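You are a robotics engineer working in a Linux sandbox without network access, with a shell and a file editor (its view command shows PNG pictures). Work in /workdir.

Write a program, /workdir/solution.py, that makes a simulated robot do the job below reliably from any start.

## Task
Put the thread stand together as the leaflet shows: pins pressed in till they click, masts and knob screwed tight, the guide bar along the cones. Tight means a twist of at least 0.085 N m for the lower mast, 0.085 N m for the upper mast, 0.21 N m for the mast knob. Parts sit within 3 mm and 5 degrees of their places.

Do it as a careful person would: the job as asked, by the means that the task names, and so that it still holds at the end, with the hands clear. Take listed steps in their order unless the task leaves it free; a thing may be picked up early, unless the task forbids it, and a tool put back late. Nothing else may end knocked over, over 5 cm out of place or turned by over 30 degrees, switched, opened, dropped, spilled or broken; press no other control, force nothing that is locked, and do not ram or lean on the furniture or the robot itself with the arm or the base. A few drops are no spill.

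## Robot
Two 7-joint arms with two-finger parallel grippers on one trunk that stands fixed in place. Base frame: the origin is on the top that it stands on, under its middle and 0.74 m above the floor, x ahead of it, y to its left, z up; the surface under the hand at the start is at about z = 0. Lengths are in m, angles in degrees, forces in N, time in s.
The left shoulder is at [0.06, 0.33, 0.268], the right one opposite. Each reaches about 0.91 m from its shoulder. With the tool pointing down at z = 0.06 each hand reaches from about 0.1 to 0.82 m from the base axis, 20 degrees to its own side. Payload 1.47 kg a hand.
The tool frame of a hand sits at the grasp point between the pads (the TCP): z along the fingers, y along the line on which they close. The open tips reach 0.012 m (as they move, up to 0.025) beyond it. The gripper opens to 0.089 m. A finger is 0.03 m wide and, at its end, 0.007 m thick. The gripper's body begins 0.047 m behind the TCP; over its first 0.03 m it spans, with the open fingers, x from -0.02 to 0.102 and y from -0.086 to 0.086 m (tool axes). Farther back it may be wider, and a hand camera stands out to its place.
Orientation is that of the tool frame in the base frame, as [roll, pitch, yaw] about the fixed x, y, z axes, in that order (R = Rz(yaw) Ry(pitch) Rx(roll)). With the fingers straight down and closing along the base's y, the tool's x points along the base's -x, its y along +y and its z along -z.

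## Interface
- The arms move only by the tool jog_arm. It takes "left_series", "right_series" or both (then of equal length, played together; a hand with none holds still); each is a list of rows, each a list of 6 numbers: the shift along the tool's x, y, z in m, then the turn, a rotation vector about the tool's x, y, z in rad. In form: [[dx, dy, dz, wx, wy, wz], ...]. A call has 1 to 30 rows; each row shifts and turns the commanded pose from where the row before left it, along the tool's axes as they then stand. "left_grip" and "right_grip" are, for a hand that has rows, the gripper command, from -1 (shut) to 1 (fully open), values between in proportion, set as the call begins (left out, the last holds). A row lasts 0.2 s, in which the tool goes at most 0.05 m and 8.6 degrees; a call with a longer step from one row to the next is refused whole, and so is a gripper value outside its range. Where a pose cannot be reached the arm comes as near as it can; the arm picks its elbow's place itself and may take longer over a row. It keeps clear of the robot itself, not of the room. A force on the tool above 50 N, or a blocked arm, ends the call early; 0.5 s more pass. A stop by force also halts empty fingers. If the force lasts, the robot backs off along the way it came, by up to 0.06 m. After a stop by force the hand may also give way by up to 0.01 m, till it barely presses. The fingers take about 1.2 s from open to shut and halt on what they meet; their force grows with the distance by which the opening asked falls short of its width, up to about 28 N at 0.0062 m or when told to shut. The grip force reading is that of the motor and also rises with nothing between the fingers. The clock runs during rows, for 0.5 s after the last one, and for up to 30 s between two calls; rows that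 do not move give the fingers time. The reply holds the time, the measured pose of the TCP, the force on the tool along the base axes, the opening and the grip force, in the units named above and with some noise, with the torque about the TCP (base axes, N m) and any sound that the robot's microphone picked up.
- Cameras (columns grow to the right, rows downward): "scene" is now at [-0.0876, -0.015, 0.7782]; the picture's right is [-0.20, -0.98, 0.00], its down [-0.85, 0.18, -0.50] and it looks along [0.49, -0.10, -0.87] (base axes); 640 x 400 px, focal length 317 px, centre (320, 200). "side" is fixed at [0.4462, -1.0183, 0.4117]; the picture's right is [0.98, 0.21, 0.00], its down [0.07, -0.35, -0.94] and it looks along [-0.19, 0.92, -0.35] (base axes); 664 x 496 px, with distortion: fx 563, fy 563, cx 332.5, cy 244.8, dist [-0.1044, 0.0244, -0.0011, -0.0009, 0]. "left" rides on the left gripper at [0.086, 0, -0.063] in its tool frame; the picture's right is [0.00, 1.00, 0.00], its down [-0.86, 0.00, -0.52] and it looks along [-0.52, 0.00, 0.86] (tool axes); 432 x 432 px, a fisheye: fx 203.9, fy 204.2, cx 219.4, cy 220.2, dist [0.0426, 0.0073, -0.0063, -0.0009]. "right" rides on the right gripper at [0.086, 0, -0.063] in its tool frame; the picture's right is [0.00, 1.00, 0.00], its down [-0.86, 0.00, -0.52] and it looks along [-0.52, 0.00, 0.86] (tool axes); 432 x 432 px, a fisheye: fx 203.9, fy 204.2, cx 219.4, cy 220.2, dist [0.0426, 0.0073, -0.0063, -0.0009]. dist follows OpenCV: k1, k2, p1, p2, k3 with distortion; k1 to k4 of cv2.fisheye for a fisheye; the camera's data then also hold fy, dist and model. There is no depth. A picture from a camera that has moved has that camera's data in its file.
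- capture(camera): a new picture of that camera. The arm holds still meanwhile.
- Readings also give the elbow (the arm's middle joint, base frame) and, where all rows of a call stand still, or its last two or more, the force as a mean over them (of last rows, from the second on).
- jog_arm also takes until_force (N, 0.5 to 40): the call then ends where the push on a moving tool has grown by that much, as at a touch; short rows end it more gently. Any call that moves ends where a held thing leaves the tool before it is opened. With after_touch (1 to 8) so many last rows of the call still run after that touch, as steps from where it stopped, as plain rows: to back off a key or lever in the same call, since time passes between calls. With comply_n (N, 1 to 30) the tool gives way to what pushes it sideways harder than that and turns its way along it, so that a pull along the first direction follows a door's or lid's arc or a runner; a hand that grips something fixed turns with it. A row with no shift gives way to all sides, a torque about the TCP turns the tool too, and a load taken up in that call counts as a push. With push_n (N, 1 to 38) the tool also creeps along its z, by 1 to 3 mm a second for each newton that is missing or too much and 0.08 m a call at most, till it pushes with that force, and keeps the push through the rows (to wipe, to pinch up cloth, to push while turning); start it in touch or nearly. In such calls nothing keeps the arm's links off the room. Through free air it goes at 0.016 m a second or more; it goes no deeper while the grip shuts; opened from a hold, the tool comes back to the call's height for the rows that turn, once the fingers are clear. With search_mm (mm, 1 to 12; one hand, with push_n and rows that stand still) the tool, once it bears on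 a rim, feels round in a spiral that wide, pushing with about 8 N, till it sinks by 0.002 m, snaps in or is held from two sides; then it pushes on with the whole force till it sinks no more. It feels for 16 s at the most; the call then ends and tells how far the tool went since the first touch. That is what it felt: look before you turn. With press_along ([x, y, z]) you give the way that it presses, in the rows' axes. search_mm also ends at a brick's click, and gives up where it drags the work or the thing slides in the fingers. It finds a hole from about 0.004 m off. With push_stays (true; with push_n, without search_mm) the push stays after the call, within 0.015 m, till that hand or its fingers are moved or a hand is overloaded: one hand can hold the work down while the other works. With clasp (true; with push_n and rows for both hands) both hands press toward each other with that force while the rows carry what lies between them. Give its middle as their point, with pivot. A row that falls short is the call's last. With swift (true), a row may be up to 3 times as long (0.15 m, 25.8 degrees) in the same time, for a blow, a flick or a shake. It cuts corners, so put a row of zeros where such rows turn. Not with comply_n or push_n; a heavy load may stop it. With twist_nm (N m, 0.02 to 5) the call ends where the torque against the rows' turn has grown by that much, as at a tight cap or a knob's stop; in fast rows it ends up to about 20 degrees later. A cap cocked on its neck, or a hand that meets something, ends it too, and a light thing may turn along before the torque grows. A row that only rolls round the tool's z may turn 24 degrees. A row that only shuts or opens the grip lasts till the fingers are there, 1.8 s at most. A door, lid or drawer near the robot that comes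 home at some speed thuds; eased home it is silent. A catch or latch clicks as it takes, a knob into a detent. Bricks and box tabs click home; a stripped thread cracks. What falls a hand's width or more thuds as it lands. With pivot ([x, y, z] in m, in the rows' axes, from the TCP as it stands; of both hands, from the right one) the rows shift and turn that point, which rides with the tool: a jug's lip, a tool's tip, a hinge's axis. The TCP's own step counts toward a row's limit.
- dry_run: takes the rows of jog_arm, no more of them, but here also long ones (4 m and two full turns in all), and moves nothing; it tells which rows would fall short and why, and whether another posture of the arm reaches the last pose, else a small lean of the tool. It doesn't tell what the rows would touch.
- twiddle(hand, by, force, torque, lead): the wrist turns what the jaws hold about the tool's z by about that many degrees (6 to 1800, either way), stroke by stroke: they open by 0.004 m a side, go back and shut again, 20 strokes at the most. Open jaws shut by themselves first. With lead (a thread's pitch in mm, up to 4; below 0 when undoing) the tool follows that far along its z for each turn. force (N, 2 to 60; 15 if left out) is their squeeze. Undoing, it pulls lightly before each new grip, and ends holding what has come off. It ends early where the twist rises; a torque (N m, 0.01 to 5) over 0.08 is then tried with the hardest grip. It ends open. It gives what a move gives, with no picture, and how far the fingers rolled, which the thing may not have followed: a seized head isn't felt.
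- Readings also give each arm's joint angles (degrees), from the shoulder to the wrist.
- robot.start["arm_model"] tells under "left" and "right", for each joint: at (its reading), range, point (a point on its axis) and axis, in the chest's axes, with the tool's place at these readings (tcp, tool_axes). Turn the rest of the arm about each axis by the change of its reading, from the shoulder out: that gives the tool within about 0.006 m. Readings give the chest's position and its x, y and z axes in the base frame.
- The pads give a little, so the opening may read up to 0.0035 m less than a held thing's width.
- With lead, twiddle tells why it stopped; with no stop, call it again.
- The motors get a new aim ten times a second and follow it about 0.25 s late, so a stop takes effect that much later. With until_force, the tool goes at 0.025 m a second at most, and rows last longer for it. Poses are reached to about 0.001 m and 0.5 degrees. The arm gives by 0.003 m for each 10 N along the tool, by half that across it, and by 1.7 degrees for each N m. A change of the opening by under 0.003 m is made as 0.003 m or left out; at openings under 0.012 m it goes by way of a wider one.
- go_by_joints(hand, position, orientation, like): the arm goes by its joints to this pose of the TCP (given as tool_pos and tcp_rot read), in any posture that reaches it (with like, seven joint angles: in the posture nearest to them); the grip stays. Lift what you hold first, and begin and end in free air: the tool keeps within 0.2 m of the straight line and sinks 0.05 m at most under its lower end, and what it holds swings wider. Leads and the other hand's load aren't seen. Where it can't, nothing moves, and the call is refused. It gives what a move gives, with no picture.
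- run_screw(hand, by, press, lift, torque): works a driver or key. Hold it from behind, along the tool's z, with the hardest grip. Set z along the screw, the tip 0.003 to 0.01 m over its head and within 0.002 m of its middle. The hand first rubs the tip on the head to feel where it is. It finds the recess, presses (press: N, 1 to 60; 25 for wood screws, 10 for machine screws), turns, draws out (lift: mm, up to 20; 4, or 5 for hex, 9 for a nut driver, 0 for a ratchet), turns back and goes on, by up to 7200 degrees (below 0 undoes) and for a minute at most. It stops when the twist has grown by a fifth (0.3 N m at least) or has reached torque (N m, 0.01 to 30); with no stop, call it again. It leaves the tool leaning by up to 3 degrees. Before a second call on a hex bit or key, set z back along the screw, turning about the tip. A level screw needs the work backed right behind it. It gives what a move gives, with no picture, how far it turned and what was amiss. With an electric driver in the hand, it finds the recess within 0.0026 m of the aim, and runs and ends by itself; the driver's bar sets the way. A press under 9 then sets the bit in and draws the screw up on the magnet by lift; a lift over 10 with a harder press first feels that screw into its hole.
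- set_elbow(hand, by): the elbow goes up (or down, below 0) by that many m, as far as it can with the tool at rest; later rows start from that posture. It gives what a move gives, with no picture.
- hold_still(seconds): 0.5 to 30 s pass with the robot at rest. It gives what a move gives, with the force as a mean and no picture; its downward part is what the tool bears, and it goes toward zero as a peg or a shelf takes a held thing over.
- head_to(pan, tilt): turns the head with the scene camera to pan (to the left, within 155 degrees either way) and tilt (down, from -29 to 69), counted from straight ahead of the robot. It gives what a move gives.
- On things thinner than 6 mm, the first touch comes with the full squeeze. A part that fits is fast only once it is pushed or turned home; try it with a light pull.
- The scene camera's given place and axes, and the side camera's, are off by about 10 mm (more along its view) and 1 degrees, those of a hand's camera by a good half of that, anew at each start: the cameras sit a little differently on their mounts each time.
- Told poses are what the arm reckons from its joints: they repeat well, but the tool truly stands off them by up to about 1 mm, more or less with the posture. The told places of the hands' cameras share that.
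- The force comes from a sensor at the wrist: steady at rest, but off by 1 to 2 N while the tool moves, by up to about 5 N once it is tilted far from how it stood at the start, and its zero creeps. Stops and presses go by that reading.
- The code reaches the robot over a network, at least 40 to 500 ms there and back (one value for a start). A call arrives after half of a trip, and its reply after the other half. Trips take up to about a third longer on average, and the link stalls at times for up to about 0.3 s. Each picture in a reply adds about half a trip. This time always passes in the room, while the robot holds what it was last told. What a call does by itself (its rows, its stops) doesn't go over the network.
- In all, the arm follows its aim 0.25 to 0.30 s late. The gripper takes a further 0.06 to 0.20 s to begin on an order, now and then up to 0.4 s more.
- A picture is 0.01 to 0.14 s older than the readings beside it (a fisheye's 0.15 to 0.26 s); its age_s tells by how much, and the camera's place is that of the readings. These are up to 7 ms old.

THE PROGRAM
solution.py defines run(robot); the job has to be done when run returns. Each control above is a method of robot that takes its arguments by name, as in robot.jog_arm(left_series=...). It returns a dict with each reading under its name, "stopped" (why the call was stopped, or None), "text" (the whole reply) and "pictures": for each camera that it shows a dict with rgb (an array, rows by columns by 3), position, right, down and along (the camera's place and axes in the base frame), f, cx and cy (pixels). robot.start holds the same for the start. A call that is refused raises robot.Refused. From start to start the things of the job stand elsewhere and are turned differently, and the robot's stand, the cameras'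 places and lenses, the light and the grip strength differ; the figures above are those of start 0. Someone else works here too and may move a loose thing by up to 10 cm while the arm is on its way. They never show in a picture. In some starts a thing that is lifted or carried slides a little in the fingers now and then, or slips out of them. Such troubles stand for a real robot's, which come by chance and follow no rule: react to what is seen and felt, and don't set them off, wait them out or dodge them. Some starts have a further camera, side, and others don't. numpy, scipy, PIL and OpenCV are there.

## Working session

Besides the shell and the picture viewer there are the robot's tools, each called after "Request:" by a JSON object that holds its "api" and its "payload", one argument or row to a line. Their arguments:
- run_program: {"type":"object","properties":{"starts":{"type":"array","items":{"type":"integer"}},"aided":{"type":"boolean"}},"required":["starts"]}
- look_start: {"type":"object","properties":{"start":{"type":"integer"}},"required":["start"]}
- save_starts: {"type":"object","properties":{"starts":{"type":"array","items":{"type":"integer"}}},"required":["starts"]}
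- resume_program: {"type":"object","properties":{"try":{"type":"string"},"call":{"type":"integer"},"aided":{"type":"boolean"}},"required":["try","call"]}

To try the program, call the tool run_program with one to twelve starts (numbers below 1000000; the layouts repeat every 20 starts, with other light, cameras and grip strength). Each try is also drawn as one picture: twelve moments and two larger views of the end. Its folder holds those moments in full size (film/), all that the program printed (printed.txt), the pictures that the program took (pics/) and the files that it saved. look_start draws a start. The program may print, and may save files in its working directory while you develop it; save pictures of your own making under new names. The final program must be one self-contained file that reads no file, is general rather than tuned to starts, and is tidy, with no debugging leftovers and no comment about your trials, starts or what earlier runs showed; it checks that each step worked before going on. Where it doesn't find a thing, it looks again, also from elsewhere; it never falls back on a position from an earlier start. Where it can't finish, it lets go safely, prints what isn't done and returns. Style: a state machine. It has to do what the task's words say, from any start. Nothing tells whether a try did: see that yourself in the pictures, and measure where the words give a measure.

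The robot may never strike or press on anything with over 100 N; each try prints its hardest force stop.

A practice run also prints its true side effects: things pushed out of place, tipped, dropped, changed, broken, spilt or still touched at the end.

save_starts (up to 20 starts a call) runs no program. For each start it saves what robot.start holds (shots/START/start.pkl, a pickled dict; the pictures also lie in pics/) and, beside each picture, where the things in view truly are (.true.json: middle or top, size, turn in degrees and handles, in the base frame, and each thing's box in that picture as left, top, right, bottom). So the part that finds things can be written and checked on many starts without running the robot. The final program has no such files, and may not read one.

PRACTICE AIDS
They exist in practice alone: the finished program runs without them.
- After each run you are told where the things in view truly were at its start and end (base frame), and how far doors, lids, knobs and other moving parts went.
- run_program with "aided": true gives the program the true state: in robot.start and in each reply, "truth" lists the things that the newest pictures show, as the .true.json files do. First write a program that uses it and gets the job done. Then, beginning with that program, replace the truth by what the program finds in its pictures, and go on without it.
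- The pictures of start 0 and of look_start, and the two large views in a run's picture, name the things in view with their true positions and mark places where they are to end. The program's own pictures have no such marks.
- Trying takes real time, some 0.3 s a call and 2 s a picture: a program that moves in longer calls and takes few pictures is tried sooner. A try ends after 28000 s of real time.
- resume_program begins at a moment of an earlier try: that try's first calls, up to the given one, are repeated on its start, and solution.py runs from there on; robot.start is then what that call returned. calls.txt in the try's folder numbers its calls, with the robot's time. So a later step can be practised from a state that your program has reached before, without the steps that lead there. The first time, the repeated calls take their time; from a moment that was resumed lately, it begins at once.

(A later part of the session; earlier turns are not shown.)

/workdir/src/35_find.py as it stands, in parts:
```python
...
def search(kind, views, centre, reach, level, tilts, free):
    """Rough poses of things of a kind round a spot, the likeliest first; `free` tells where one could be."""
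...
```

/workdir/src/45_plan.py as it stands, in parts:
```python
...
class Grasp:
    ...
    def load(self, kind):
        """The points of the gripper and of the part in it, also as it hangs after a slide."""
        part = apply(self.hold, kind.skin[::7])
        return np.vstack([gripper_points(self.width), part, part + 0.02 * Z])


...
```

```bash
cd /workdir && sed -n 262,266p runs/023_start0/log.txt | cut -c1-250; sed -n 309,311p runs/023_start0/log.txt | cut -c1-250;  sed -n 329,331p runs/023_start0/log.txt | cut -c1-250; echo; grep -h "dry:" runs/023_start*/log.txt | sed 's/.*(row [0-9]*: //; s/; short.*//' | sort | uniq -c; echo; grep -n "SETBACK\|plan \|found\|dry:" runs/023_start8/log.txt | head -40 | cut -c1-190
```

```text
 763.7   found yellow cone 0.76 at [427.0, -514.8, 24.3] tilt 95 ERR [-1.0, -0.8, 2.3] truetilt 95
 763.7 PLAN yellow cone call 242
 763.7    dry: right : row 17 (row 17: the arm would meet the robot's body; short by 0.044 m and 0.0 degrees; another posture of the arm reaches
 763.7    dry: right : row 20 (row 20: the arm would meet the robot's body; short by 0.062 m and 0.0 degrees; another posture of the arm reaches
 763.7   ASIDE plan right lean 90 slant 5 roll 11->40 w 49.3 cost 0.31 cpu 2.9
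 880.7   found yellow cone 0.63 at [121.5, -3.9, 24.1] tilt 96 ERR [0.5, 0.1, 2.1] truetilt 95
 880.7 PLAN yellow cone call 291
 890.7   ASIDE plan left lean 90 slant 6 roll 21->11 w 49.2 cost 0.32 cpu 2.1
 939.3   found yellow cone 0.73 at [258.6, 160.8, 32.6] tilt 95 ERR [0.6, -0.2, 2.6] truetilt 95
 939.3 PLAN yellow cone call 314
 939.3   ASIDE plan left lean 90 slant 5 roll 11->20 w 49.3 cost 0.31 cpu 1.6

      8 joint 1 at its end (1 is at the shoulder)
      3 joint 1, 2 at its end (1 is at the shoulder)
      3 joint 2, 4 at its end (1 is at the shoulder)
     18 the arm is stretched
     34 the arm would meet the other arm
     93 the arm would meet the robot's body

35:  91.5   plan left lean 0 slant 0 roll 54->60 w 8.0 cost 0.00 cpu 0.3
64: 183.6   plan left lean 0 slant 0 roll -6->-3 w 8.0 cost 0.00 cpu 0.4
98: 327.6    dry: right : row 6, 7 (row 6: the arm would meet the other arm; short by 0.012 m and 1.0 degrees; no clear posture reaches the last po
99: 327.6    dry: right : row 6, 7 (row 6: the arm would meet the other arm; short by 0.029 m and 3.0 degrees; no clear posture reaches the last po
100: 327.6    dry: right : row 6, 7 (row 6: the arm would meet the other arm; short by 0.043 m and 5.0 degrees; no clear posture reaches the last po
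101: 327.6    dry: right : row 5, 6, 7 (row 5: the arm would meet the other arm; short by 0.01 m and 1.0 degrees; no clear posture reaches the last 
102: 327.6    dry: right : row 6, 7 (row 6: the arm would meet the other arm; short by 0.016 m and 3.0 degrees; no clear posture reaches the last po
103: 327.6    dry: right : row 6, 7 (row 6: the arm would meet the other arm; short by 0.016 m and 3.0 degrees; no clear posture reaches the last po
104: 327.6    dry: right : row 6, 7 (row 6: the arm would meet the other arm; short by 0.03 m and 5.0 degrees; no clear posture reaches the last pos
105: 327.6    dry: right : row 6, 7 (row 6: the arm would meet the other arm; short by 0.059 m and 9.0 degrees; no clear posture reaches the last po
106: 327.6    dry: right : row 8, 9 (row 8: the arm would meet the other arm; short by 0.012 m and 5.0 degrees; no clear posture reaches the last po
107: 327.6    dry: right : row 8, 9 (row 8: the arm would meet the other arm; short by 0.016 m and 8.0 degrees; no clear posture reaches the last po
108: 327.6    dry: right : row 8, 9 (row 8: the arm would meet the other arm; short by 0.011 m and 5.0 degrees; no clear posture reaches the last po
109: 327.6    dry: right : row 8, 9 (row 8: the arm would meet the other arm; short by 0.052 m and 21.0 degrees; no clear posture reaches the last p
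110: 327.6    dry: right : row 8, 9 (row 8: the arm would meet the other arm; short by 0.053 m and 22.0 degrees; no clear posture reaches the last p
111: 327.6    dry: right : row 8, 9 (row 8: the arm would meet the other arm; short by 0.029 m and 12.0 degrees; no clear posture reaches the last p
115: 369.0   found pin 0.56 at [169.3, 184.9, 52.5] tilt 0 ERR [0.3, -0.1, -0.5] truetilt 0
117: 404.1    dry: left : row 17, 18, 19, 20 (row 17: joint 1 at its end (1 is at the shoulder); short by 0.04 m and 1.0 degrees; another posture of
118: 404.1    dry: left : row 17, 18, 19, 20 (row 17: joint 1 at its end (1 is at the shoulder); short by 0.04 m and 0.0 degrees; another posture of
119: 404.1    dry: left : row 17, 18, 19, 20 (row 17: joint 1 at its end (1 is at the shoulder); short by 0.039 m and 4.0 degrees; another posture o
120: 404.1    dry: left : row 17, 18, 19, 20 (row 17: joint 1 at its end (1 is at the shoulder); short by 0.038 m and 2.0 degrees; another posture o
121: 404.1    dry: left : row 17, 18, 19, 20 (row 17: joint 1 at its end (1 is at the shoulder); short by 0.038 m and 6.0 degrees; another posture o
122: 404.1    dry: left : row 19, 20, 21, 22 (row 19: joint 1 at its end (1 is at the shoulder); short by 0.038 m and 2.0 degrees; another posture o
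123: 404.1    dry: left : row 17, 18, 19, 20 (row 17: joint 1 at its end (1 is at the shoulder); short by 0.04 m and 0.0 degrees; another posture of
124: 404.1    dry: left : row 19, 20, 21, 22 (row 19: joint 1 at its end (1 is at the shoulder); short by 0.038 m and 5.0 degrees; another posture o
125: 404.1   plan left lean 0 slant 0 roll 82->131 w 8.0 cost 0.00 cpu 1.1
148: 464.4   plan right lean 0 slant 0 roll -1->5 w 37.8 cost 0.21 cpu 0.6
170: 503.5   plan right lean 0 slant 0 roll -69->-67 w 37.8 cost 0.21 cpu 0.7
191: 540.8    dry: right : row 9, 10, 11, 12, 13, 14, 15, 16, 17 (row 9: the arm would meet the robot's body; short by 0.066 m and 20.0 degrees; ano
192: 540.8    dry: right : row 9, 10, 11, 12, 13 (row 9: the arm would meet the robot's body; short by 0.066 m and 20.0 degrees; another posture of 
193: 540.8    dry: right : row 9, 10, 11, 12, 13, 14, 15, 16, 17, 18 (row 9: the arm would meet the robot's body; short by 0.058 m and 14.0 degrees;
194: 540.8    dry: right : row 9, 10, 11, 12, 13 (row 9: the arm would meet the robot's body; short by 0.058 m and 14.0 degrees; another posture of 
195: 540.8    dry: right : row 7, 8, 9, 10, 11, 12, 13, 14, 15, 16, 17, 18 (row 7: the arm would meet the robot's body; short by 0.003 m and 1.0 deg
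196: 540.8    dry: right : row 7, 8, 9, 10, 11, 12, 13 (row 7: the arm would meet the robot's body; short by 0.003 m and 1.0 degrees; another postur
197: 540.8    dry: left : row 5, 6, 7, 8, 9, 10, 11, 12, 13, 14, 15, 16, 17, 18 (row 5: the arm would meet the robot's body; short by 0.353 m and 37
198: 540.8    dry: left : row 8, 9, 10, 11, 12, 13, 14, 15 (row 8: the arm would meet the robot's body; short by 0.346 m and 18.0 degrees; another p
199: 540.8    dry: right : row 8, 9, 10, 11, 12, 13, 14, 15, 16, 17, 18, 19 (row 8: the arm would meet the robot's body; short by 0.017 m and 14.0 d
200: 540.8    dry: right : row 8, 9, 10, 11, 12, 13 (row 8: the arm would meet the robot's body; short by 0.017 m and 14.0 degrees; another posture 
201: 540.8    dry: right : row 9, 10, 11, 12, 13, 14, 15, 16, 17, 18, 24 (row 9: the arm would meet the robot's body; short by 0.04 m and 2.0 degree
202: 540.8    dry: right : row 9, 10, 11, 12, 13 (row 9: the arm would meet the robot's body; short by 0.04 m and 2.0 degrees; another posture of th
```

```bash
cd /workdir && grep -n "SETBACK\|plan \|found" runs/023_start8/log.txt | cut -c1-190; sed -n '88,114p' runs/023_start8/log.txt | grep -v "dry:" | cut -c1-200;  sed -n '190,$p' runs/023_start8/log.txt | grep -v "dry:\| pic " | head -40 | cut -c1-200; ls runs/023_start8/film
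```

```text
35:  91.5   plan left lean 0 slant 0 roll 54->60 w 8.0 cost 0.00 cpu 0.3
64: 183.6   plan left lean 0 slant 0 roll -6->-3 w 8.0 cost 0.00 cpu 0.4
115: 369.0   found pin 0.56 at [169.3, 184.9, 52.5] tilt 0 ERR [0.3, -0.1, -0.5] truetilt 0
125: 404.1   plan left lean 0 slant 0 roll 82->131 w 8.0 cost 0.00 cpu 1.1
148: 464.4   plan right lean 0 slant 0 roll -1->5 w 37.8 cost 0.21 cpu 0.6
170: 503.5   plan right lean 0 slant 0 roll -69->-67 w 37.8 cost 0.21 cpu 0.7
219: 540.8   ASIDE plan left lean 50 slant 50 roll 89->21 w 39.1 cost 1.83 cpu 5.7
229: 585.9   SETBACK the left arm fell short
 259.2    pic 27 right call 108
 270.3    pic 28 right call 111
 275.8    pic 29 right call 114
 281.2    pic 30 right call 117
 292.9    pic 31 right call 120
 298.5    pic 32 right call 123
 304.1    pic 33 right call 126
 316.6    pic 34 right call 129
 322.1    pic 35 right call 132
 327.6    pic 36 right call 135
 358.0    pic 37 left call 155
 363.5    pic 38 left call 158
 369.0    pic 39 left call 161
 536.0 PLAN right holder call 227
 540.8   ASIDE plan left lean 50 slant 50 roll 89->21 w 39.1 cost 1.83 cpu 5.7
 540.8 PICK right holder call 262
 568.9     jog l series=30 grip=0.28 -> [-161.7, 264.6, 235.0] F [-0.4, -0.2, 0.3] w 0.0568 q7 49.2  
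 574.2    fit: holder 1.03 at [-76.8, 81.1, 17.8] tilt 0 ERR [-0.8, 1.1, -0.2] truetilt 0 moved [-1.3, -4.0, 0.0]
 574.2    fit: holder 1.03 at [-76.8, 81.1, 17.7] tilt 0 ERR [-0.8, 1.1, -0.3] truetilt 0 moved [-0.1, -0.1, 0.0]
 579.4     jog l force=6.0 series=11 -> [-81.0, 84.0, 36.7] F [-0.6, -0.3, 0.2] w 0.0568 q7 148.7  
 581.2     jog l series=1 grip=-1.0 -> [-81.3, 84.0, 36.7] F [-0.7, -0.2, 0.4] w 0.0384 q7 148.7  
 583.5     jog l force=10.0 series=7 -> [-81.2, 83.9, 51.7] F [-0.5, -0.3, 0.1] w 0.0384 q7 149.4  foot 15.0
 583.5 SET_DOWN right holder call 269
 585.9   SETBACK the left arm fell short
 585.9 RECOVER right holder call 270
 588.3     jog l force=10.0 series=7 -> [18.9, 60.6, 184.4] F [-0.7, -0.4, 0.2] w 0.0384 q7 147.0  foot 147.7
 589.9     jog l series=1 grip=0.28 -> [19.1, 60.7, 184.6] F [-0.7, -0.3, 0.2] w 0.0572 q7 147.0 {'heard': 'thud'} foot 147.9
 591.6     jog l series=4 -> [-19.7, 84.2, 223.8] F [-0.6, -0.5, 0.0] w 0.0572 q7 150.3 {'heard': 'thud, thud'} 
 591.6 FIND right holder call 273
 725.4    GBJ [-175.3, -111.0, -5.9, 122.6, -26.7, 167.0, 146.8] -> [-72.5, -34.9, -1.8, 131.5, -0.9, 83.5, 1.2]
 836.7    GBJ [-114.6, -50.2, 37.6, 129.7, 27.8, 93.1, -31.5] -> [-55.0, -35.0, 0.0, 131.4, 0.0, 83.5, -0.2]
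00_0s.png
01_19s.png
02_44s.png
03_92s.png
04_146s.png
05_190s.png
06_241s.png
07_313s.png
08_425s.png
09_586s.png
10_750s.png
11_894s.png
```

View /workdir/runs/023_start8/film.png

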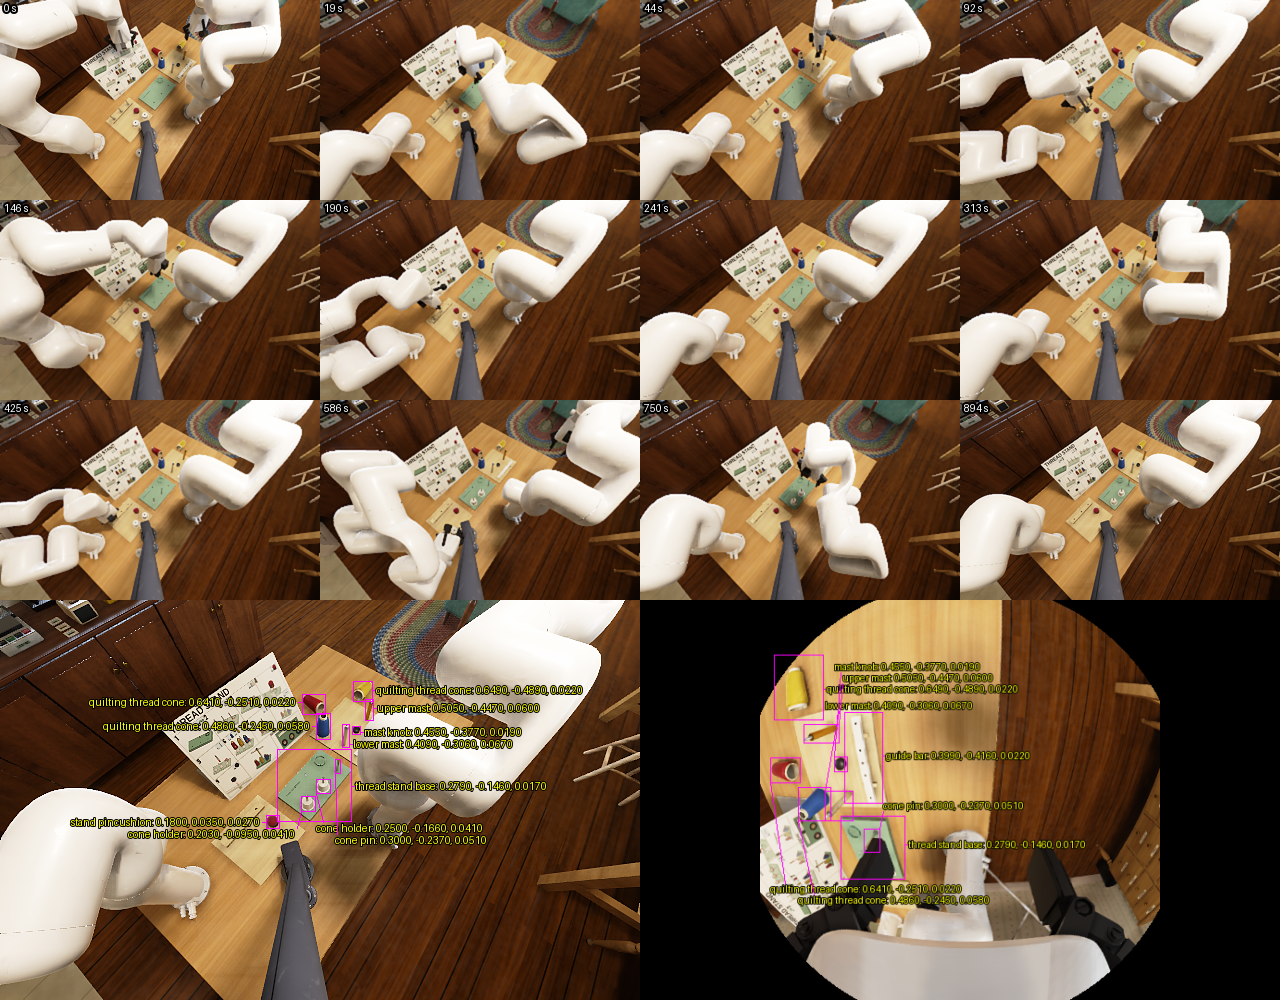

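```bash
cd /workdir && cat > /tmp/p2.py <<'EOF'
import pickle,sys
for run in sys.argv[1:]:
    R=pickle.load(open(f'/workdir/runs/{run}/rec.pkl','rb')); print(run); last=None
    for p in R['pics']:
        if p['step'] in ('upper mast','guide bar','knob',None) and p['clock']>500 and p['truth']:
            d={t['name']:t for t in p['truth']}
            s=[(n[:7],d[n].get('turn',d[n].get('yaw')),d[n]['centre'][2]) for n in ('thread stand base','lower mast','upper mast','guide bar','mast knob') if n in d]
            if p['state'] in('check','review') and s!=last: print(' ',p['clock'],p['step'],p['state'],s)
            last=s
print(d['mast knob'])
EOF
python3 /tmp/p2.py 023_start15 023_start4 023_start2 023_start11; grep "twi " runs/023_start{15,4,2,11,3,7}/log.txt | sed 's/runs.023_start//; s/.log.txt//; s/ by=1800 force=25//; s/lead=1//; s/ F .*q7 [-0-9.]*//; s/the twist at the wrist rose to the torque asked for/TIGHT/; s/  */ /g' | grep "0.27" | cut -c1-150
```

```text
023_start15
  1321.1 upper mast check [('thread ', -81.0, 0.017), ('lower m', -39.0, 0.079), ('upper m', -25.0, 0.172), ('guide b', -81.0, 0.022), ('mast kn', -148.0, 0.019)]
  1376.2 guide bar check [('thread ', -81.0, 0.017), ('lower m', -39.0, 0.079), ('upper m', -25.0, 0.172), ('guide b', 99.0, 0.209), ('mast kn', -148.0, 0.019)]
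  1596.2 knob check [('thread ', -81.0, 0.017), ('lower m', -39.0, 0.079), ('upper m', -26.0, 0.172), ('guide b', -138.0, 0.209), ('mast kn', -120.0, 0.224)]
023_start4
  1135.5 upper mast check [('thread ', -86.0, 0.017), ('lower m', -52.0, 0.079), ('upper m', -9.0, 0.172), ('guide b', -86.0, 0.022), ('mast kn', -148.0, 0.014)]
  1186.2 guide bar check [('thread ', -86.0, 0.017), ('lower m', -52.0, 0.079), ('upper m', -9.0, 0.172), ('guide b', 94.0, 0.209), ('mast kn', -148.0, 0.014)]
  1416.5 knob check [('thread ', -86.0, 0.017), ('lower m', -51.0, 0.079), ('upper m', -8.0, 0.172), ('guide b', 95.0, 0.209), ('mast kn', 12.0, 0.224)]
023_start2
  1075.5 upper mast check [('thread ', -83.0, 0.017), ('lower m', -50.0, 0.079), ('upper m', -31.0, 0.172), ('guide b', -83.0, 0.022), ('mast kn', -83.0, 0.019)]
  1129.0 guide bar check [('thread ', -83.0, 0.017), ('lower m', -50.0, 0.079), ('upper m', -31.0, 0.172), ('guide b', 97.0, 0.209), ('mast kn', -83.0, 0.019)]
  1345.8 knob check [('thread ', -83.0, 0.017), ('lower m', -50.0, 0.079), ('upper m', -32.0, 0.172), ('guide b', 96.0, 0.209), ('mast kn', -41.0, 0.224)]
023_start11
  944.6 upper mast check [('thread ', -82.0, 0.017), ('lower m', -70.0, 0.079), ('upper m', -12.0, 0.172), ('guide b', -82.0, 0.022), ('mast kn', -82.0, 0.019)]
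  989.6 guide bar check [('thread ', -82.0, 0.017), ('lower m', -70.0, 0.079), ('upper m', -12.0, 0.172), ('guide b', -81.0, 0.209), ('mast kn', -82.0, 0.019)]
  1283.9 knob check [('thread ', -82.0, 0.017), ('lower m', -69.0, 0.079), ('upper m', -11.0, 0.172), ('guide b', -81.0, 0.209), ('mast kn', -59.0, 0.224)]
{'name': 'mast knob', 'centre': [0.324, -0.021, 0.224], 'size': [0.03, 0.03, 0.021], 'yaw': -59.0, 'tilt': 0, 'foot_top_z': [0.213, 0.234]}
15:1501.9 twi r torque=0.27 -> [334.6, -179.9, 242.0] {'fingers roll': '1170.0', 'strokes': '7'} 
15:1566.4 twi r torque=0.27 -> [334.6, -179.4, 238.0] {'fingers roll': '900.0', 'strokes': '6'} 
15:1592.6 twi r torque=0.27 -> [335.0, -179.4, 238.6] {'stopped': 'TIGHT', 'fingers roll': '115.0', 'strokes': '3'} 
4:1314.9 twi r torque=0.27 -> [301.5, -77.2, 242.5] {'fingers roll': '1160.0', 'strokes': '7'} 
4:1379.2 twi r torque=0.27 -> [301.3, -77.9, 240.3] {'fingers roll': '900.0', 'strokes': '6'} 
4:1413.3 twi r torque=0.27 -> [301.7, -77.9, 240.2] {'stopped': 'TIGHT', 'fingers roll': '108.0', 'strokes': '4'} 
2:1251.8 twi r torque=0.27 -> [358.7, -95.5, 242.9] {'fingers roll': '1140.0', 'strokes': '7'} 
2:1315.5 twi r torque=0.27 -> [358.5, -94.9, 240.3] {'fingers roll': '900.0', 'strokes': '6'} 
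2:1342.3 twi r torque=0.27 -> [358.9, -95.3, 239.9] {'stopped': 'TIGHT', 'fingers roll': '144.0', 'strokes': '3'} 
11:1190.8 twi r torque=0.27 -> [324.3, -21.2, 243.1] {'fingers roll': '1160.0', 'strokes': '7'} 
11:1254.9 twi r torque=0.27 -> [323.8, -20.6, 240.9] {'fingers roll': '900.0', 'strokes': '6'} 
11:1280.8 twi r torque=0.27 -> [324.0, -21.0, 240.6] {'stopped': 'TIGHT', 'fingers roll': '109.0', 'strokes': '3'} 
3:1145.5 twi r torque=0.27 -> [328.8, -109.4, 243.6] {'fingers roll': '1090.0', 'strokes': '7'} 
3:1210.0 twi r torque=0.27 -> [328.9, -109.5, 241.2] {'fingers roll': '940.0', 'strokes': '6'} 
3:1236.1 twi r torque=0.27 -> [328.5, -109.9, 241.1] {'stopped': 'TIGHT', 'fingers roll': '140.0', 'strokes': '3'} 
7:1612.3 twi r torque=0.27 -> [315.6, -135.1, 243.4] {'fingers roll': '1140.0', 'strokes': '7'} 
7:1676.2 twi r torque=0.27 -> [314.7, -135.3, 240.6] {'fingers roll': '900.0', 'strokes': '6'} 
7:1702.2 twi r torque=0.27 -> [315.9, -134.9, 240.6] {'stopped': 'TIGHT', 'fingers roll': '134.0', 'strokes': '3'} 
```

```bash
cd /workdir; for s in 3 2 7 4; do echo "== $s"; grep -n -B7 -A3 "passed its\|SETBACK" runs/023_start$s/log.txt | grep -v " pic \|dry:" | sed "s/series=/r/; s/ q7 [-0-9.]*//; s/  */ /g; s/'//g; s/, /,/g" | cut -c1-190 | head -32; done
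```

```text
== 3
48- 113.8 CARRY left pin call 72
50- 117.4 fit: pin 0.00 at [256.8,-18.1,103.5] tilt 0 ERR [-1.2,-0.1,1.5] truetilt 0 moved [-0.5,-0.1,1.6]
51- 117.4 FIT left pin call 74
52- 121.6 jog l force=2.0 r12 -> [256.8,-18.1,61.9] F [-0.2,0.0,0.2] w 0.0081 {stopped: row 12 (left): touch} foot 18.8
53- 134.2 jog l mm=4 n=15 along=3 r5 -> [257.9,-19.0,55.8] F [0.4,0.4,0.4] w 0.0081 {stopped: row 5 (left): it sank and bears again,or is held from two sides,the left too: [0.0011,-0.0011,-0
54- 134.2 FASTEN left pin call 76
55: 136.3 jog l n=37 r16 -> [257.8,-18.9,48.3] F [-0.2,0.8,0.7] w 0.0081 {stopped: row 6 (left): the force on the tool passed its limit at 83 N (the readings are from after ,heard: snap} foo
56- 136.3 CHECK left pin call 77
57- 138.1 jog l r1 grip=-0.42 -> [257.8,-18.9,48.2] F [0.4,0.3,-0.1] w 0.0255 foot 5.1
58- 140.0 NEXT left pin call 79
--
212- 615.2 NEXT lower mast call 194
213- 615.2 PLAN red cone call 194
214- 615.2 plan right lean 0 slant 0 roll -15->-18 w 49.3 cost 0.17 cpu 0.5
215- 615.2 PICK red cone call 195
216- 620.8 jog r r14 grip=0.51 -> [452.1,-453.4,147.6] F [0.0,0.0,-0.1] w 0.0676 
218- 620.8 fit: red cone 0.03 at [450.4,-453.5,49.5] tilt 0 ERR [-68.6,54.5,-0.5] truetilt 0 moved [-0.1,0.3,0.0]
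219: 620.8 SETBACK the part is not where it was
220- 620.8 RECOVER red cone call 197
221- 622.3 jog r r1 grip=0.51 -> [452.1,-453.4,147.7] F [0.0,-0.1,0.0] w 0.0676 
222- 624.1 FIND red cone call 199
== 2
314- 886.8 CARRY upper mast call 282
316- 892.5 fit: upper mast 0.72 at [359.6,-95.4,229.2] tilt 0 ERR [0.6,-0.4,0.2] truetilt 0 moved [-0.1,-0.5,0.2]
317- 892.5 LOCATE upper mast call 285
321: 908.0 SETBACK the base is not in sight
322- 908.0 RECOVER upper mast call 294
323- 911.7 jog r force=10.0 r7 -> [315.4,-100.9,255.0] F [0.5,-0.3,-1.3] w 0.016 foot 190.7
324- 911.7 LOCATE upper mast call 295
== 7
69- 192.5 CARRY middle pin call 87
71- 197.1 fit: pin 0.15 at [235.1,-133.3,65.5] tilt 0 ERR [0.1,-0.3,-37.5] truetilt 0 moved [-0.2,-0.5,-1.0]
72- 197.1 FIT middle pin call 89
73- 202.1 jog l force=2.0 r12 -> [236.1,-133.2,61.6] F [0.2,-0.2,0.4] w 0.008 {stopped: row 12 (left): touch} foot 17.7
74- 215.1 jog l mm=4 n=15 along=3 r5 -> [236.8,-134.8,56.4] F [-0.4,0.7,0.7] w 0.008 {stopped: row 5 (left): it sank and bears again,or is held from two sides,the left too: [0.0007,-0.0014,-
75- 215.1 FASTEN middle pin call 91
76: 217.7 jog l n=37 r16 -> [236.0,-135.6,48.0] F [-0.4,0.2,0.5] w 0.008 {stopped: row 6 (left): the force on the tool passed its limit at 50 N (the readings are from after ,heard: snap} foo
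77- 217.7 CHECK middle pin call 92
78- 219.4 jog l r1 grip=-0.42 -> [236.0,-135.6,47.9] F [0.0,-0.2,0.4] w 0.0255 foot 4.0
79- 221.6 NEXT middle pin call 94
--
92- 255.0 fit: pin 0.15 at [233.5,-219.3,62.7] tilt 0 ERR [-0.5,0.7,-38.3] truetilt 0 moved [0.4,-0.1,-1.0]
93- 255.0 FIT right pin call 105
94- 260.1 jog r force=2.0 r12 -> [235.2,-218.9,63.4] F [0.1,-0.6,-0.8] w 0.008 {stopped: row 12 (right): touch} foot 19.7
95- 268.4 jog r mm=4 n=15 along=3 r5 -> [231.8,-216.7,56.5] F [0.2,-0.7,-0.1] w 0.008 {stopped: row 5 (right): it sank and bears again,or is held from two sides,the right to: [-0.003,0.002,-
96- 268.4 FASTEN right pin call 107
97- 270.0 jog r n=37 r16 -> [231.8,-216.5,56.0] F [-7.7,-6.3,21.8] w 0.008 foot 12.3
98- 271.4 jog r n=37 r16 -> [232.2,-216.6,54.8] F [-7.7,-7.6,22.3] w 0.008 foot 11.1
99: 271.4 SETBACK the pin did not click
100- 271.4 RECOVER right pin call 109
101- 303.6 jog r force=10.0 r7 -> [232.1,-217.2,54.9] F [-1.3,-1.2,2.7] w 0.008 {stopped: row 6 (right): touch} foot 11.2
102- 335.1 jog r r1 grip=-0.42 -> [232.1,-217.1,53.7] F [-0.2,-0.3,0.1] w 0.0255 foot 10.0
--
444-1469.6 found knob 0.77 at [258.1,-453.0,18.5] tilt 0 ERR [0.1,-0.0,-0.5] truetilt 0
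445-1469.6 PLAN knob call 463
446-1469.6 plan right lean 0 slant 0 roll 62->66 w 30.0 cost 0.04 cpu 0.4
447-1469.6 PICK knob call 464
448-1482.2 jog r r27 grip=0.08 -> [257.4,-453.6,81.0] F [-0.3,0.6,0.1] w 0.0485 
450-1482.2 fit: knob 0.02 at [257.0,-453.7,18.5] tilt 0 ERR [1.0,61.3,-0.5] truetilt 0 moved [-1.1,-0.7,0.0]
451:1482.2 SETBACK the part is not where it was
452-1482.2 RECOVER knob call 466
453-1484.5 jog r r1 grip=0.08 -> [257.5,-453.6,81.1] F [-0.2,0.7,-0.1] w 0.0485 
== 4
177- 414.4 LOCATE pincushion call 163
181- 430.4 base [257.0,-80.3] 93.85
182- 430.4 CARRY pincushion call 172
183- 438.2 jog l r25 -> [302.0,-160.2,104.5] F [0.0,-0.3,0.6] w 0.0268 {stopped: row 25 (left): the held thing left the tool} foot 67.7
184: 438.2 SETBACK stopped in row 25 (left hand): the held thing left the tool; the commanded pose is now the measured one
185- 438.2 RECOVER pincushion call 173
186- 440.5 jog l force=10.0 r7 -> [302.3,-160.1,119.4] F [0.4,-0.1,-0.5] w 0.0 foot 82.6
187- 440.5 CARRY pincushion call 174
188: 442.1 SETBACK the part is not in the hand
189- 442.1 RECOVER pincushion call 175
190- 444.0 jog l r1 grip=0.27 -> [302.4,-159.5,105.1] F [-0.1,0.2,0.1] w 0.0568 foot 68.3
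191- 445.7 FIND pincushion call 177
--
332- 875.3 jog r force=6.0 r5 -> [301.9,-77.3,189.3] F [0.1,-0.1,0.4] w 0.016 {stopped: row 4 (right): touch} foot 125.6
333- 875.3 FASTEN upper mast call 302
334- 941.6 twi r by=1800 force=25 torque=0.2 lead=1 -> [301.9,-77.3,186.1] F [1.1,0.1,-0.2] w 0.0248 {fingers roll: 1160.0,strokes: 7} 
335- 985.3 twi r by=1800 force=25 torque=0.2 lead=1 -> [302.1,-77.7,185.3] F [1.1,0.3,-0.6] w 0.0244 {stopped: the twist at the wrist rose to the torque asked for,fingers roll: 258.0,strokes
336- 998.2 twi r by=1800 force=25 torque=0.2 lead=1 -> [302.8,-78.1,185.1] F [1.0,0.5,-0.9] w 0.0248 {stopped: the twist at the wrist rose to the torque asked for,fingers roll: 1.0,strokes: 
337-1011.6 twi r by=1800 force=25 torque=0.2 lead=1 -> [302.4,-78.0,185.0] F [0.9,0.7,-0.9] w 0.0248 {stopped: the twist at the wrist rose to the torque asked for,fingers roll: 1.0,strokes: 
338-1025.4 twi r by=1800 force=25 torque=0.2 lead=1 -> [302.3,-78.1,184.8] F [1.0,0.4,-0.9] w 0.0244 {stopped: the twist at the wrist rose to the torque asked for,fingers roll: 12.0,strokes:
339:1025.4 SETBACK the thread does not tighten
340-1025.4 RECOVER upper mast call 307
341-1026.7 jog r r1 grip=-0.24 -> [302.2,-78.0,184.7] F [1.2,0.5,-0.9] w 0.0336 
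342-1032.1 jog r r7 grip=1.0 -> [257.5,-80.3,290.3] F [1.1,0.2,-0.7] w 0.0888 
```

```bash
cd /workdir && cat > /tmp/p3.py <<'EOF'
import re,glob
for f in sorted(glob.glob('/workdir/runs/023_start*/log.txt')):
    s=''; 
    for l in open(f):
        m=re.search(r'-> \[(.*?)\] F \[(.*?)\]',l)
        if 'force=2.0' in l: p0=eval(m[1]); s+='\n %s %s touch %.1f'%(f.split('_start')[1][:2],l.split()[2],p0[2])
        if 'mm=4 n=15' in l: p=eval(m[1]); s+=' seek %.1f,%.1f z%.1f %s'%(p[0]-p0[0],p[1]-p0[1],p[2],'SNAP' if "'snap" in l else '')
        if 'n=37' in l: p=eval(m[1]); s+=' | press z%.1f %s %s'%(p[2],(re.findall(r'limit at (\d+)',l) or [m[2]])[0],'SNAP' if 'snap' in l else '')
    print(s,end='')
EOF
python3 /tmp/p3.py; echo; tail -n 12 runs/023_start19/log.txt | cut -c1-200; tail -n 3 runs/023_start5/log.txt | cut -c1-200
```

```text
 0/ l touch 63.4 seek -0.8,0.9 z57.7  | press z48.7 50 SNAP
 0/ l touch 62.8 seek 0.6,-0.7 z55.6  | press z47.8 50 SNAP
 0/ r touch 63.4 seek -2.1,-1.4 z56.4  | press z47.6 -10.1, -9.7, 36.5 SNAP
 1/ l touch 64.0 seek -1.9,1.9 z51.8 SNAP | press z47.8 -6.1, 15.0, 39.0 
 1/ r touch 62.0 seek 1.1,-0.6 z55.4  | press z47.9 -10.3, -10.2, 37.1 SNAP
 1/ r touch 62.5 seek 1.3,-1.0 z50.8 SNAP | press z48.1 50 
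 11 l touch 67.5 seek 0.9,0.2 z59.7  | press z47.7 -5.0, 14.3, 37.5 SNAP
 11 l touch 62.2 seek -0.8,0.8 z55.5  | press z47.5 -8.2, 14.1, 36.7 SNAP
 11 l touch 64.0 seek -2.5,1.7 z56.4  | press z47.6 -7.2, 13.8, 36.3 SNAP
 15 l touch 77.1 seek 1.1,3.2 z68.8  | press z47.8 -2.9, 11.9, 36.7 SNAP
 15 r touch 61.9 seek 0.9,0.1 z54.6  | press z48.0 50 SNAP
 15 r touch 62.8 seek -3.5,-0.1 z54.7  | press z48.0 -15.8, -0.4, 35.7 SNAP
 17 l touch 62.8 seek -0.6,0.6 z55.6  | press z47.7 -9.6, 11.9, 37.8 SNAP
 17 l touch 61.8 seek -1.3,-2.0 z55.7  | press z47.6 -8.2, 13.1, 35.4 SNAP
 17 l touch 63.7 seek -0.5,-1.4 z53.4  | press z47.9 68 SNAP
 19 l touch 62.6 seek 0.2,0.3 z52.1 SNAP | press z47.6 -5.3, 15.0, 35.2 
 2/ l touch 62.0 seek 0.1,-0.4 z56.4  | press z48.0 -7.1, 18.6, 37.4 SNAP
 2/ l touch 64.4 seek -0.8,0.3 z55.9  | press z47.5 -7.3, 14.0, 37.0 SNAP
 2/ l touch 63.8 seek -0.7,3.1 z55.4  | press z47.7 -8.6, 17.3, 36.5 SNAP
 3/ l touch 61.9 seek 1.1,-0.9 z55.8  | press z48.3 83 SNAP
 3/ l touch 62.8 seek 1.0,-0.5 z57.0  | press z47.9 -4.4, 14.0, 37.6 SNAP
 3/ r touch 73.3 seek -2.1,-0.3 z64.6  | press z47.6 -7.1, -12.7, 37.7 SNAP
 4/ l touch 61.8 seek -0.4,0.5 z54.6  | press z47.7 -4.5, 11.8, 36.5 SNAP
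 4/ l touch 61.9 seek -0.2,0.1 z51.9 SNAP | press z47.6 -6.1, 15.1, 36.1 
 4/ l touch 63.2 seek -0.2,1.1 z56.6  | press z47.5 -3.7, 15.1, 34.9 SNAP
 7/ l touch 63.5 seek -1.8,-0.3 z57.1  | press z48.1 -8.3, 14.4, 35.4 SNAP
 7/ l touch 61.6 seek 0.7,-1.6 z56.4  | press z48.0 50 SNAP
 7/ r touch 63.4 seek -3.4,2.2 z56.5  | press z56.0 -7.7, -6.3, 21.8  | press z54.8 -7.7, -7.6, 22.3  | press z48.5 -7.4, -9.1, 37.5 SNAP
 8/ l touch 63.8 seek -3.5,-1.8 z56.1  | press z48.2 -4.4, 16.6, 37.1 SNAP
 8/ l touch 64.8 seek 0.2,-1.9 z56.2  | press z48.6 -6.5, 15.3, 37.2 SNAP
 8/ l touch 62.6 seek 1.8,-1.2 z56.4  | press z48.9 50 SNAP
 252.1    fit: pin 0.54 at [205.4, -44.8, 26.3] tilt 93 ERR [0.4, 2.2, 0.3] truetilt 93 moved [0.5, 2.6, 0.0]
 252.1    fit: pin 0.42 at [204.6, -46.6, 26.3] tilt 93 ERR [-0.4, 0.4, 0.3] truetilt 93 moved [0.2, 0.6, 0.0]
 257.1     jog l force=6.0 series=7 -> [203.8, -48.5, 50.3] F [0.4, -0.5, 0.5] w 0.0265 q7 -27.8  
 259.0     jog l series=1 grip=-1.0 -> [203.6, -48.6, 50.4] F [0.1, -0.4, 0.5] w 0.0081 q7 -27.8  
 261.6     jog l force=10.0 series=7 -> [203.7, -49.2, 65.1] F [0.4, -0.5, -0.1] w 0.0081 q7 -28.5  foot 43.5
 261.6 CARRY middle pin call 115
 265.8     jog l series=25 -> [207.2, -67.6, 184.1] F [0.3, -0.3, 0.1] w 0.0 q7 -112.8 {'stopped': 'row 16 (left): the held thing left the tool', 'heard': 'thud'} foot 135.3
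 265.8   SETBACK stopped in row 16 (left hand): the held thing left the tool; the commanded pose is now the measured one
 265.8 RECOVER middle pin call 116
 267.9     jog l series=1 grip=-0.42 -> [207.4, -67.6, 184.1] F [0.3, -0.2, 0.3] w 0.0259 q7 -112.8  foot 135.3
 269.6 FIND middle pin call 118
 275.0    pic 29 left call 121
  86.7    pic 16 left call 57
  89.8    pic 17 left call 60
  94.9    pic 18 left call 63
```

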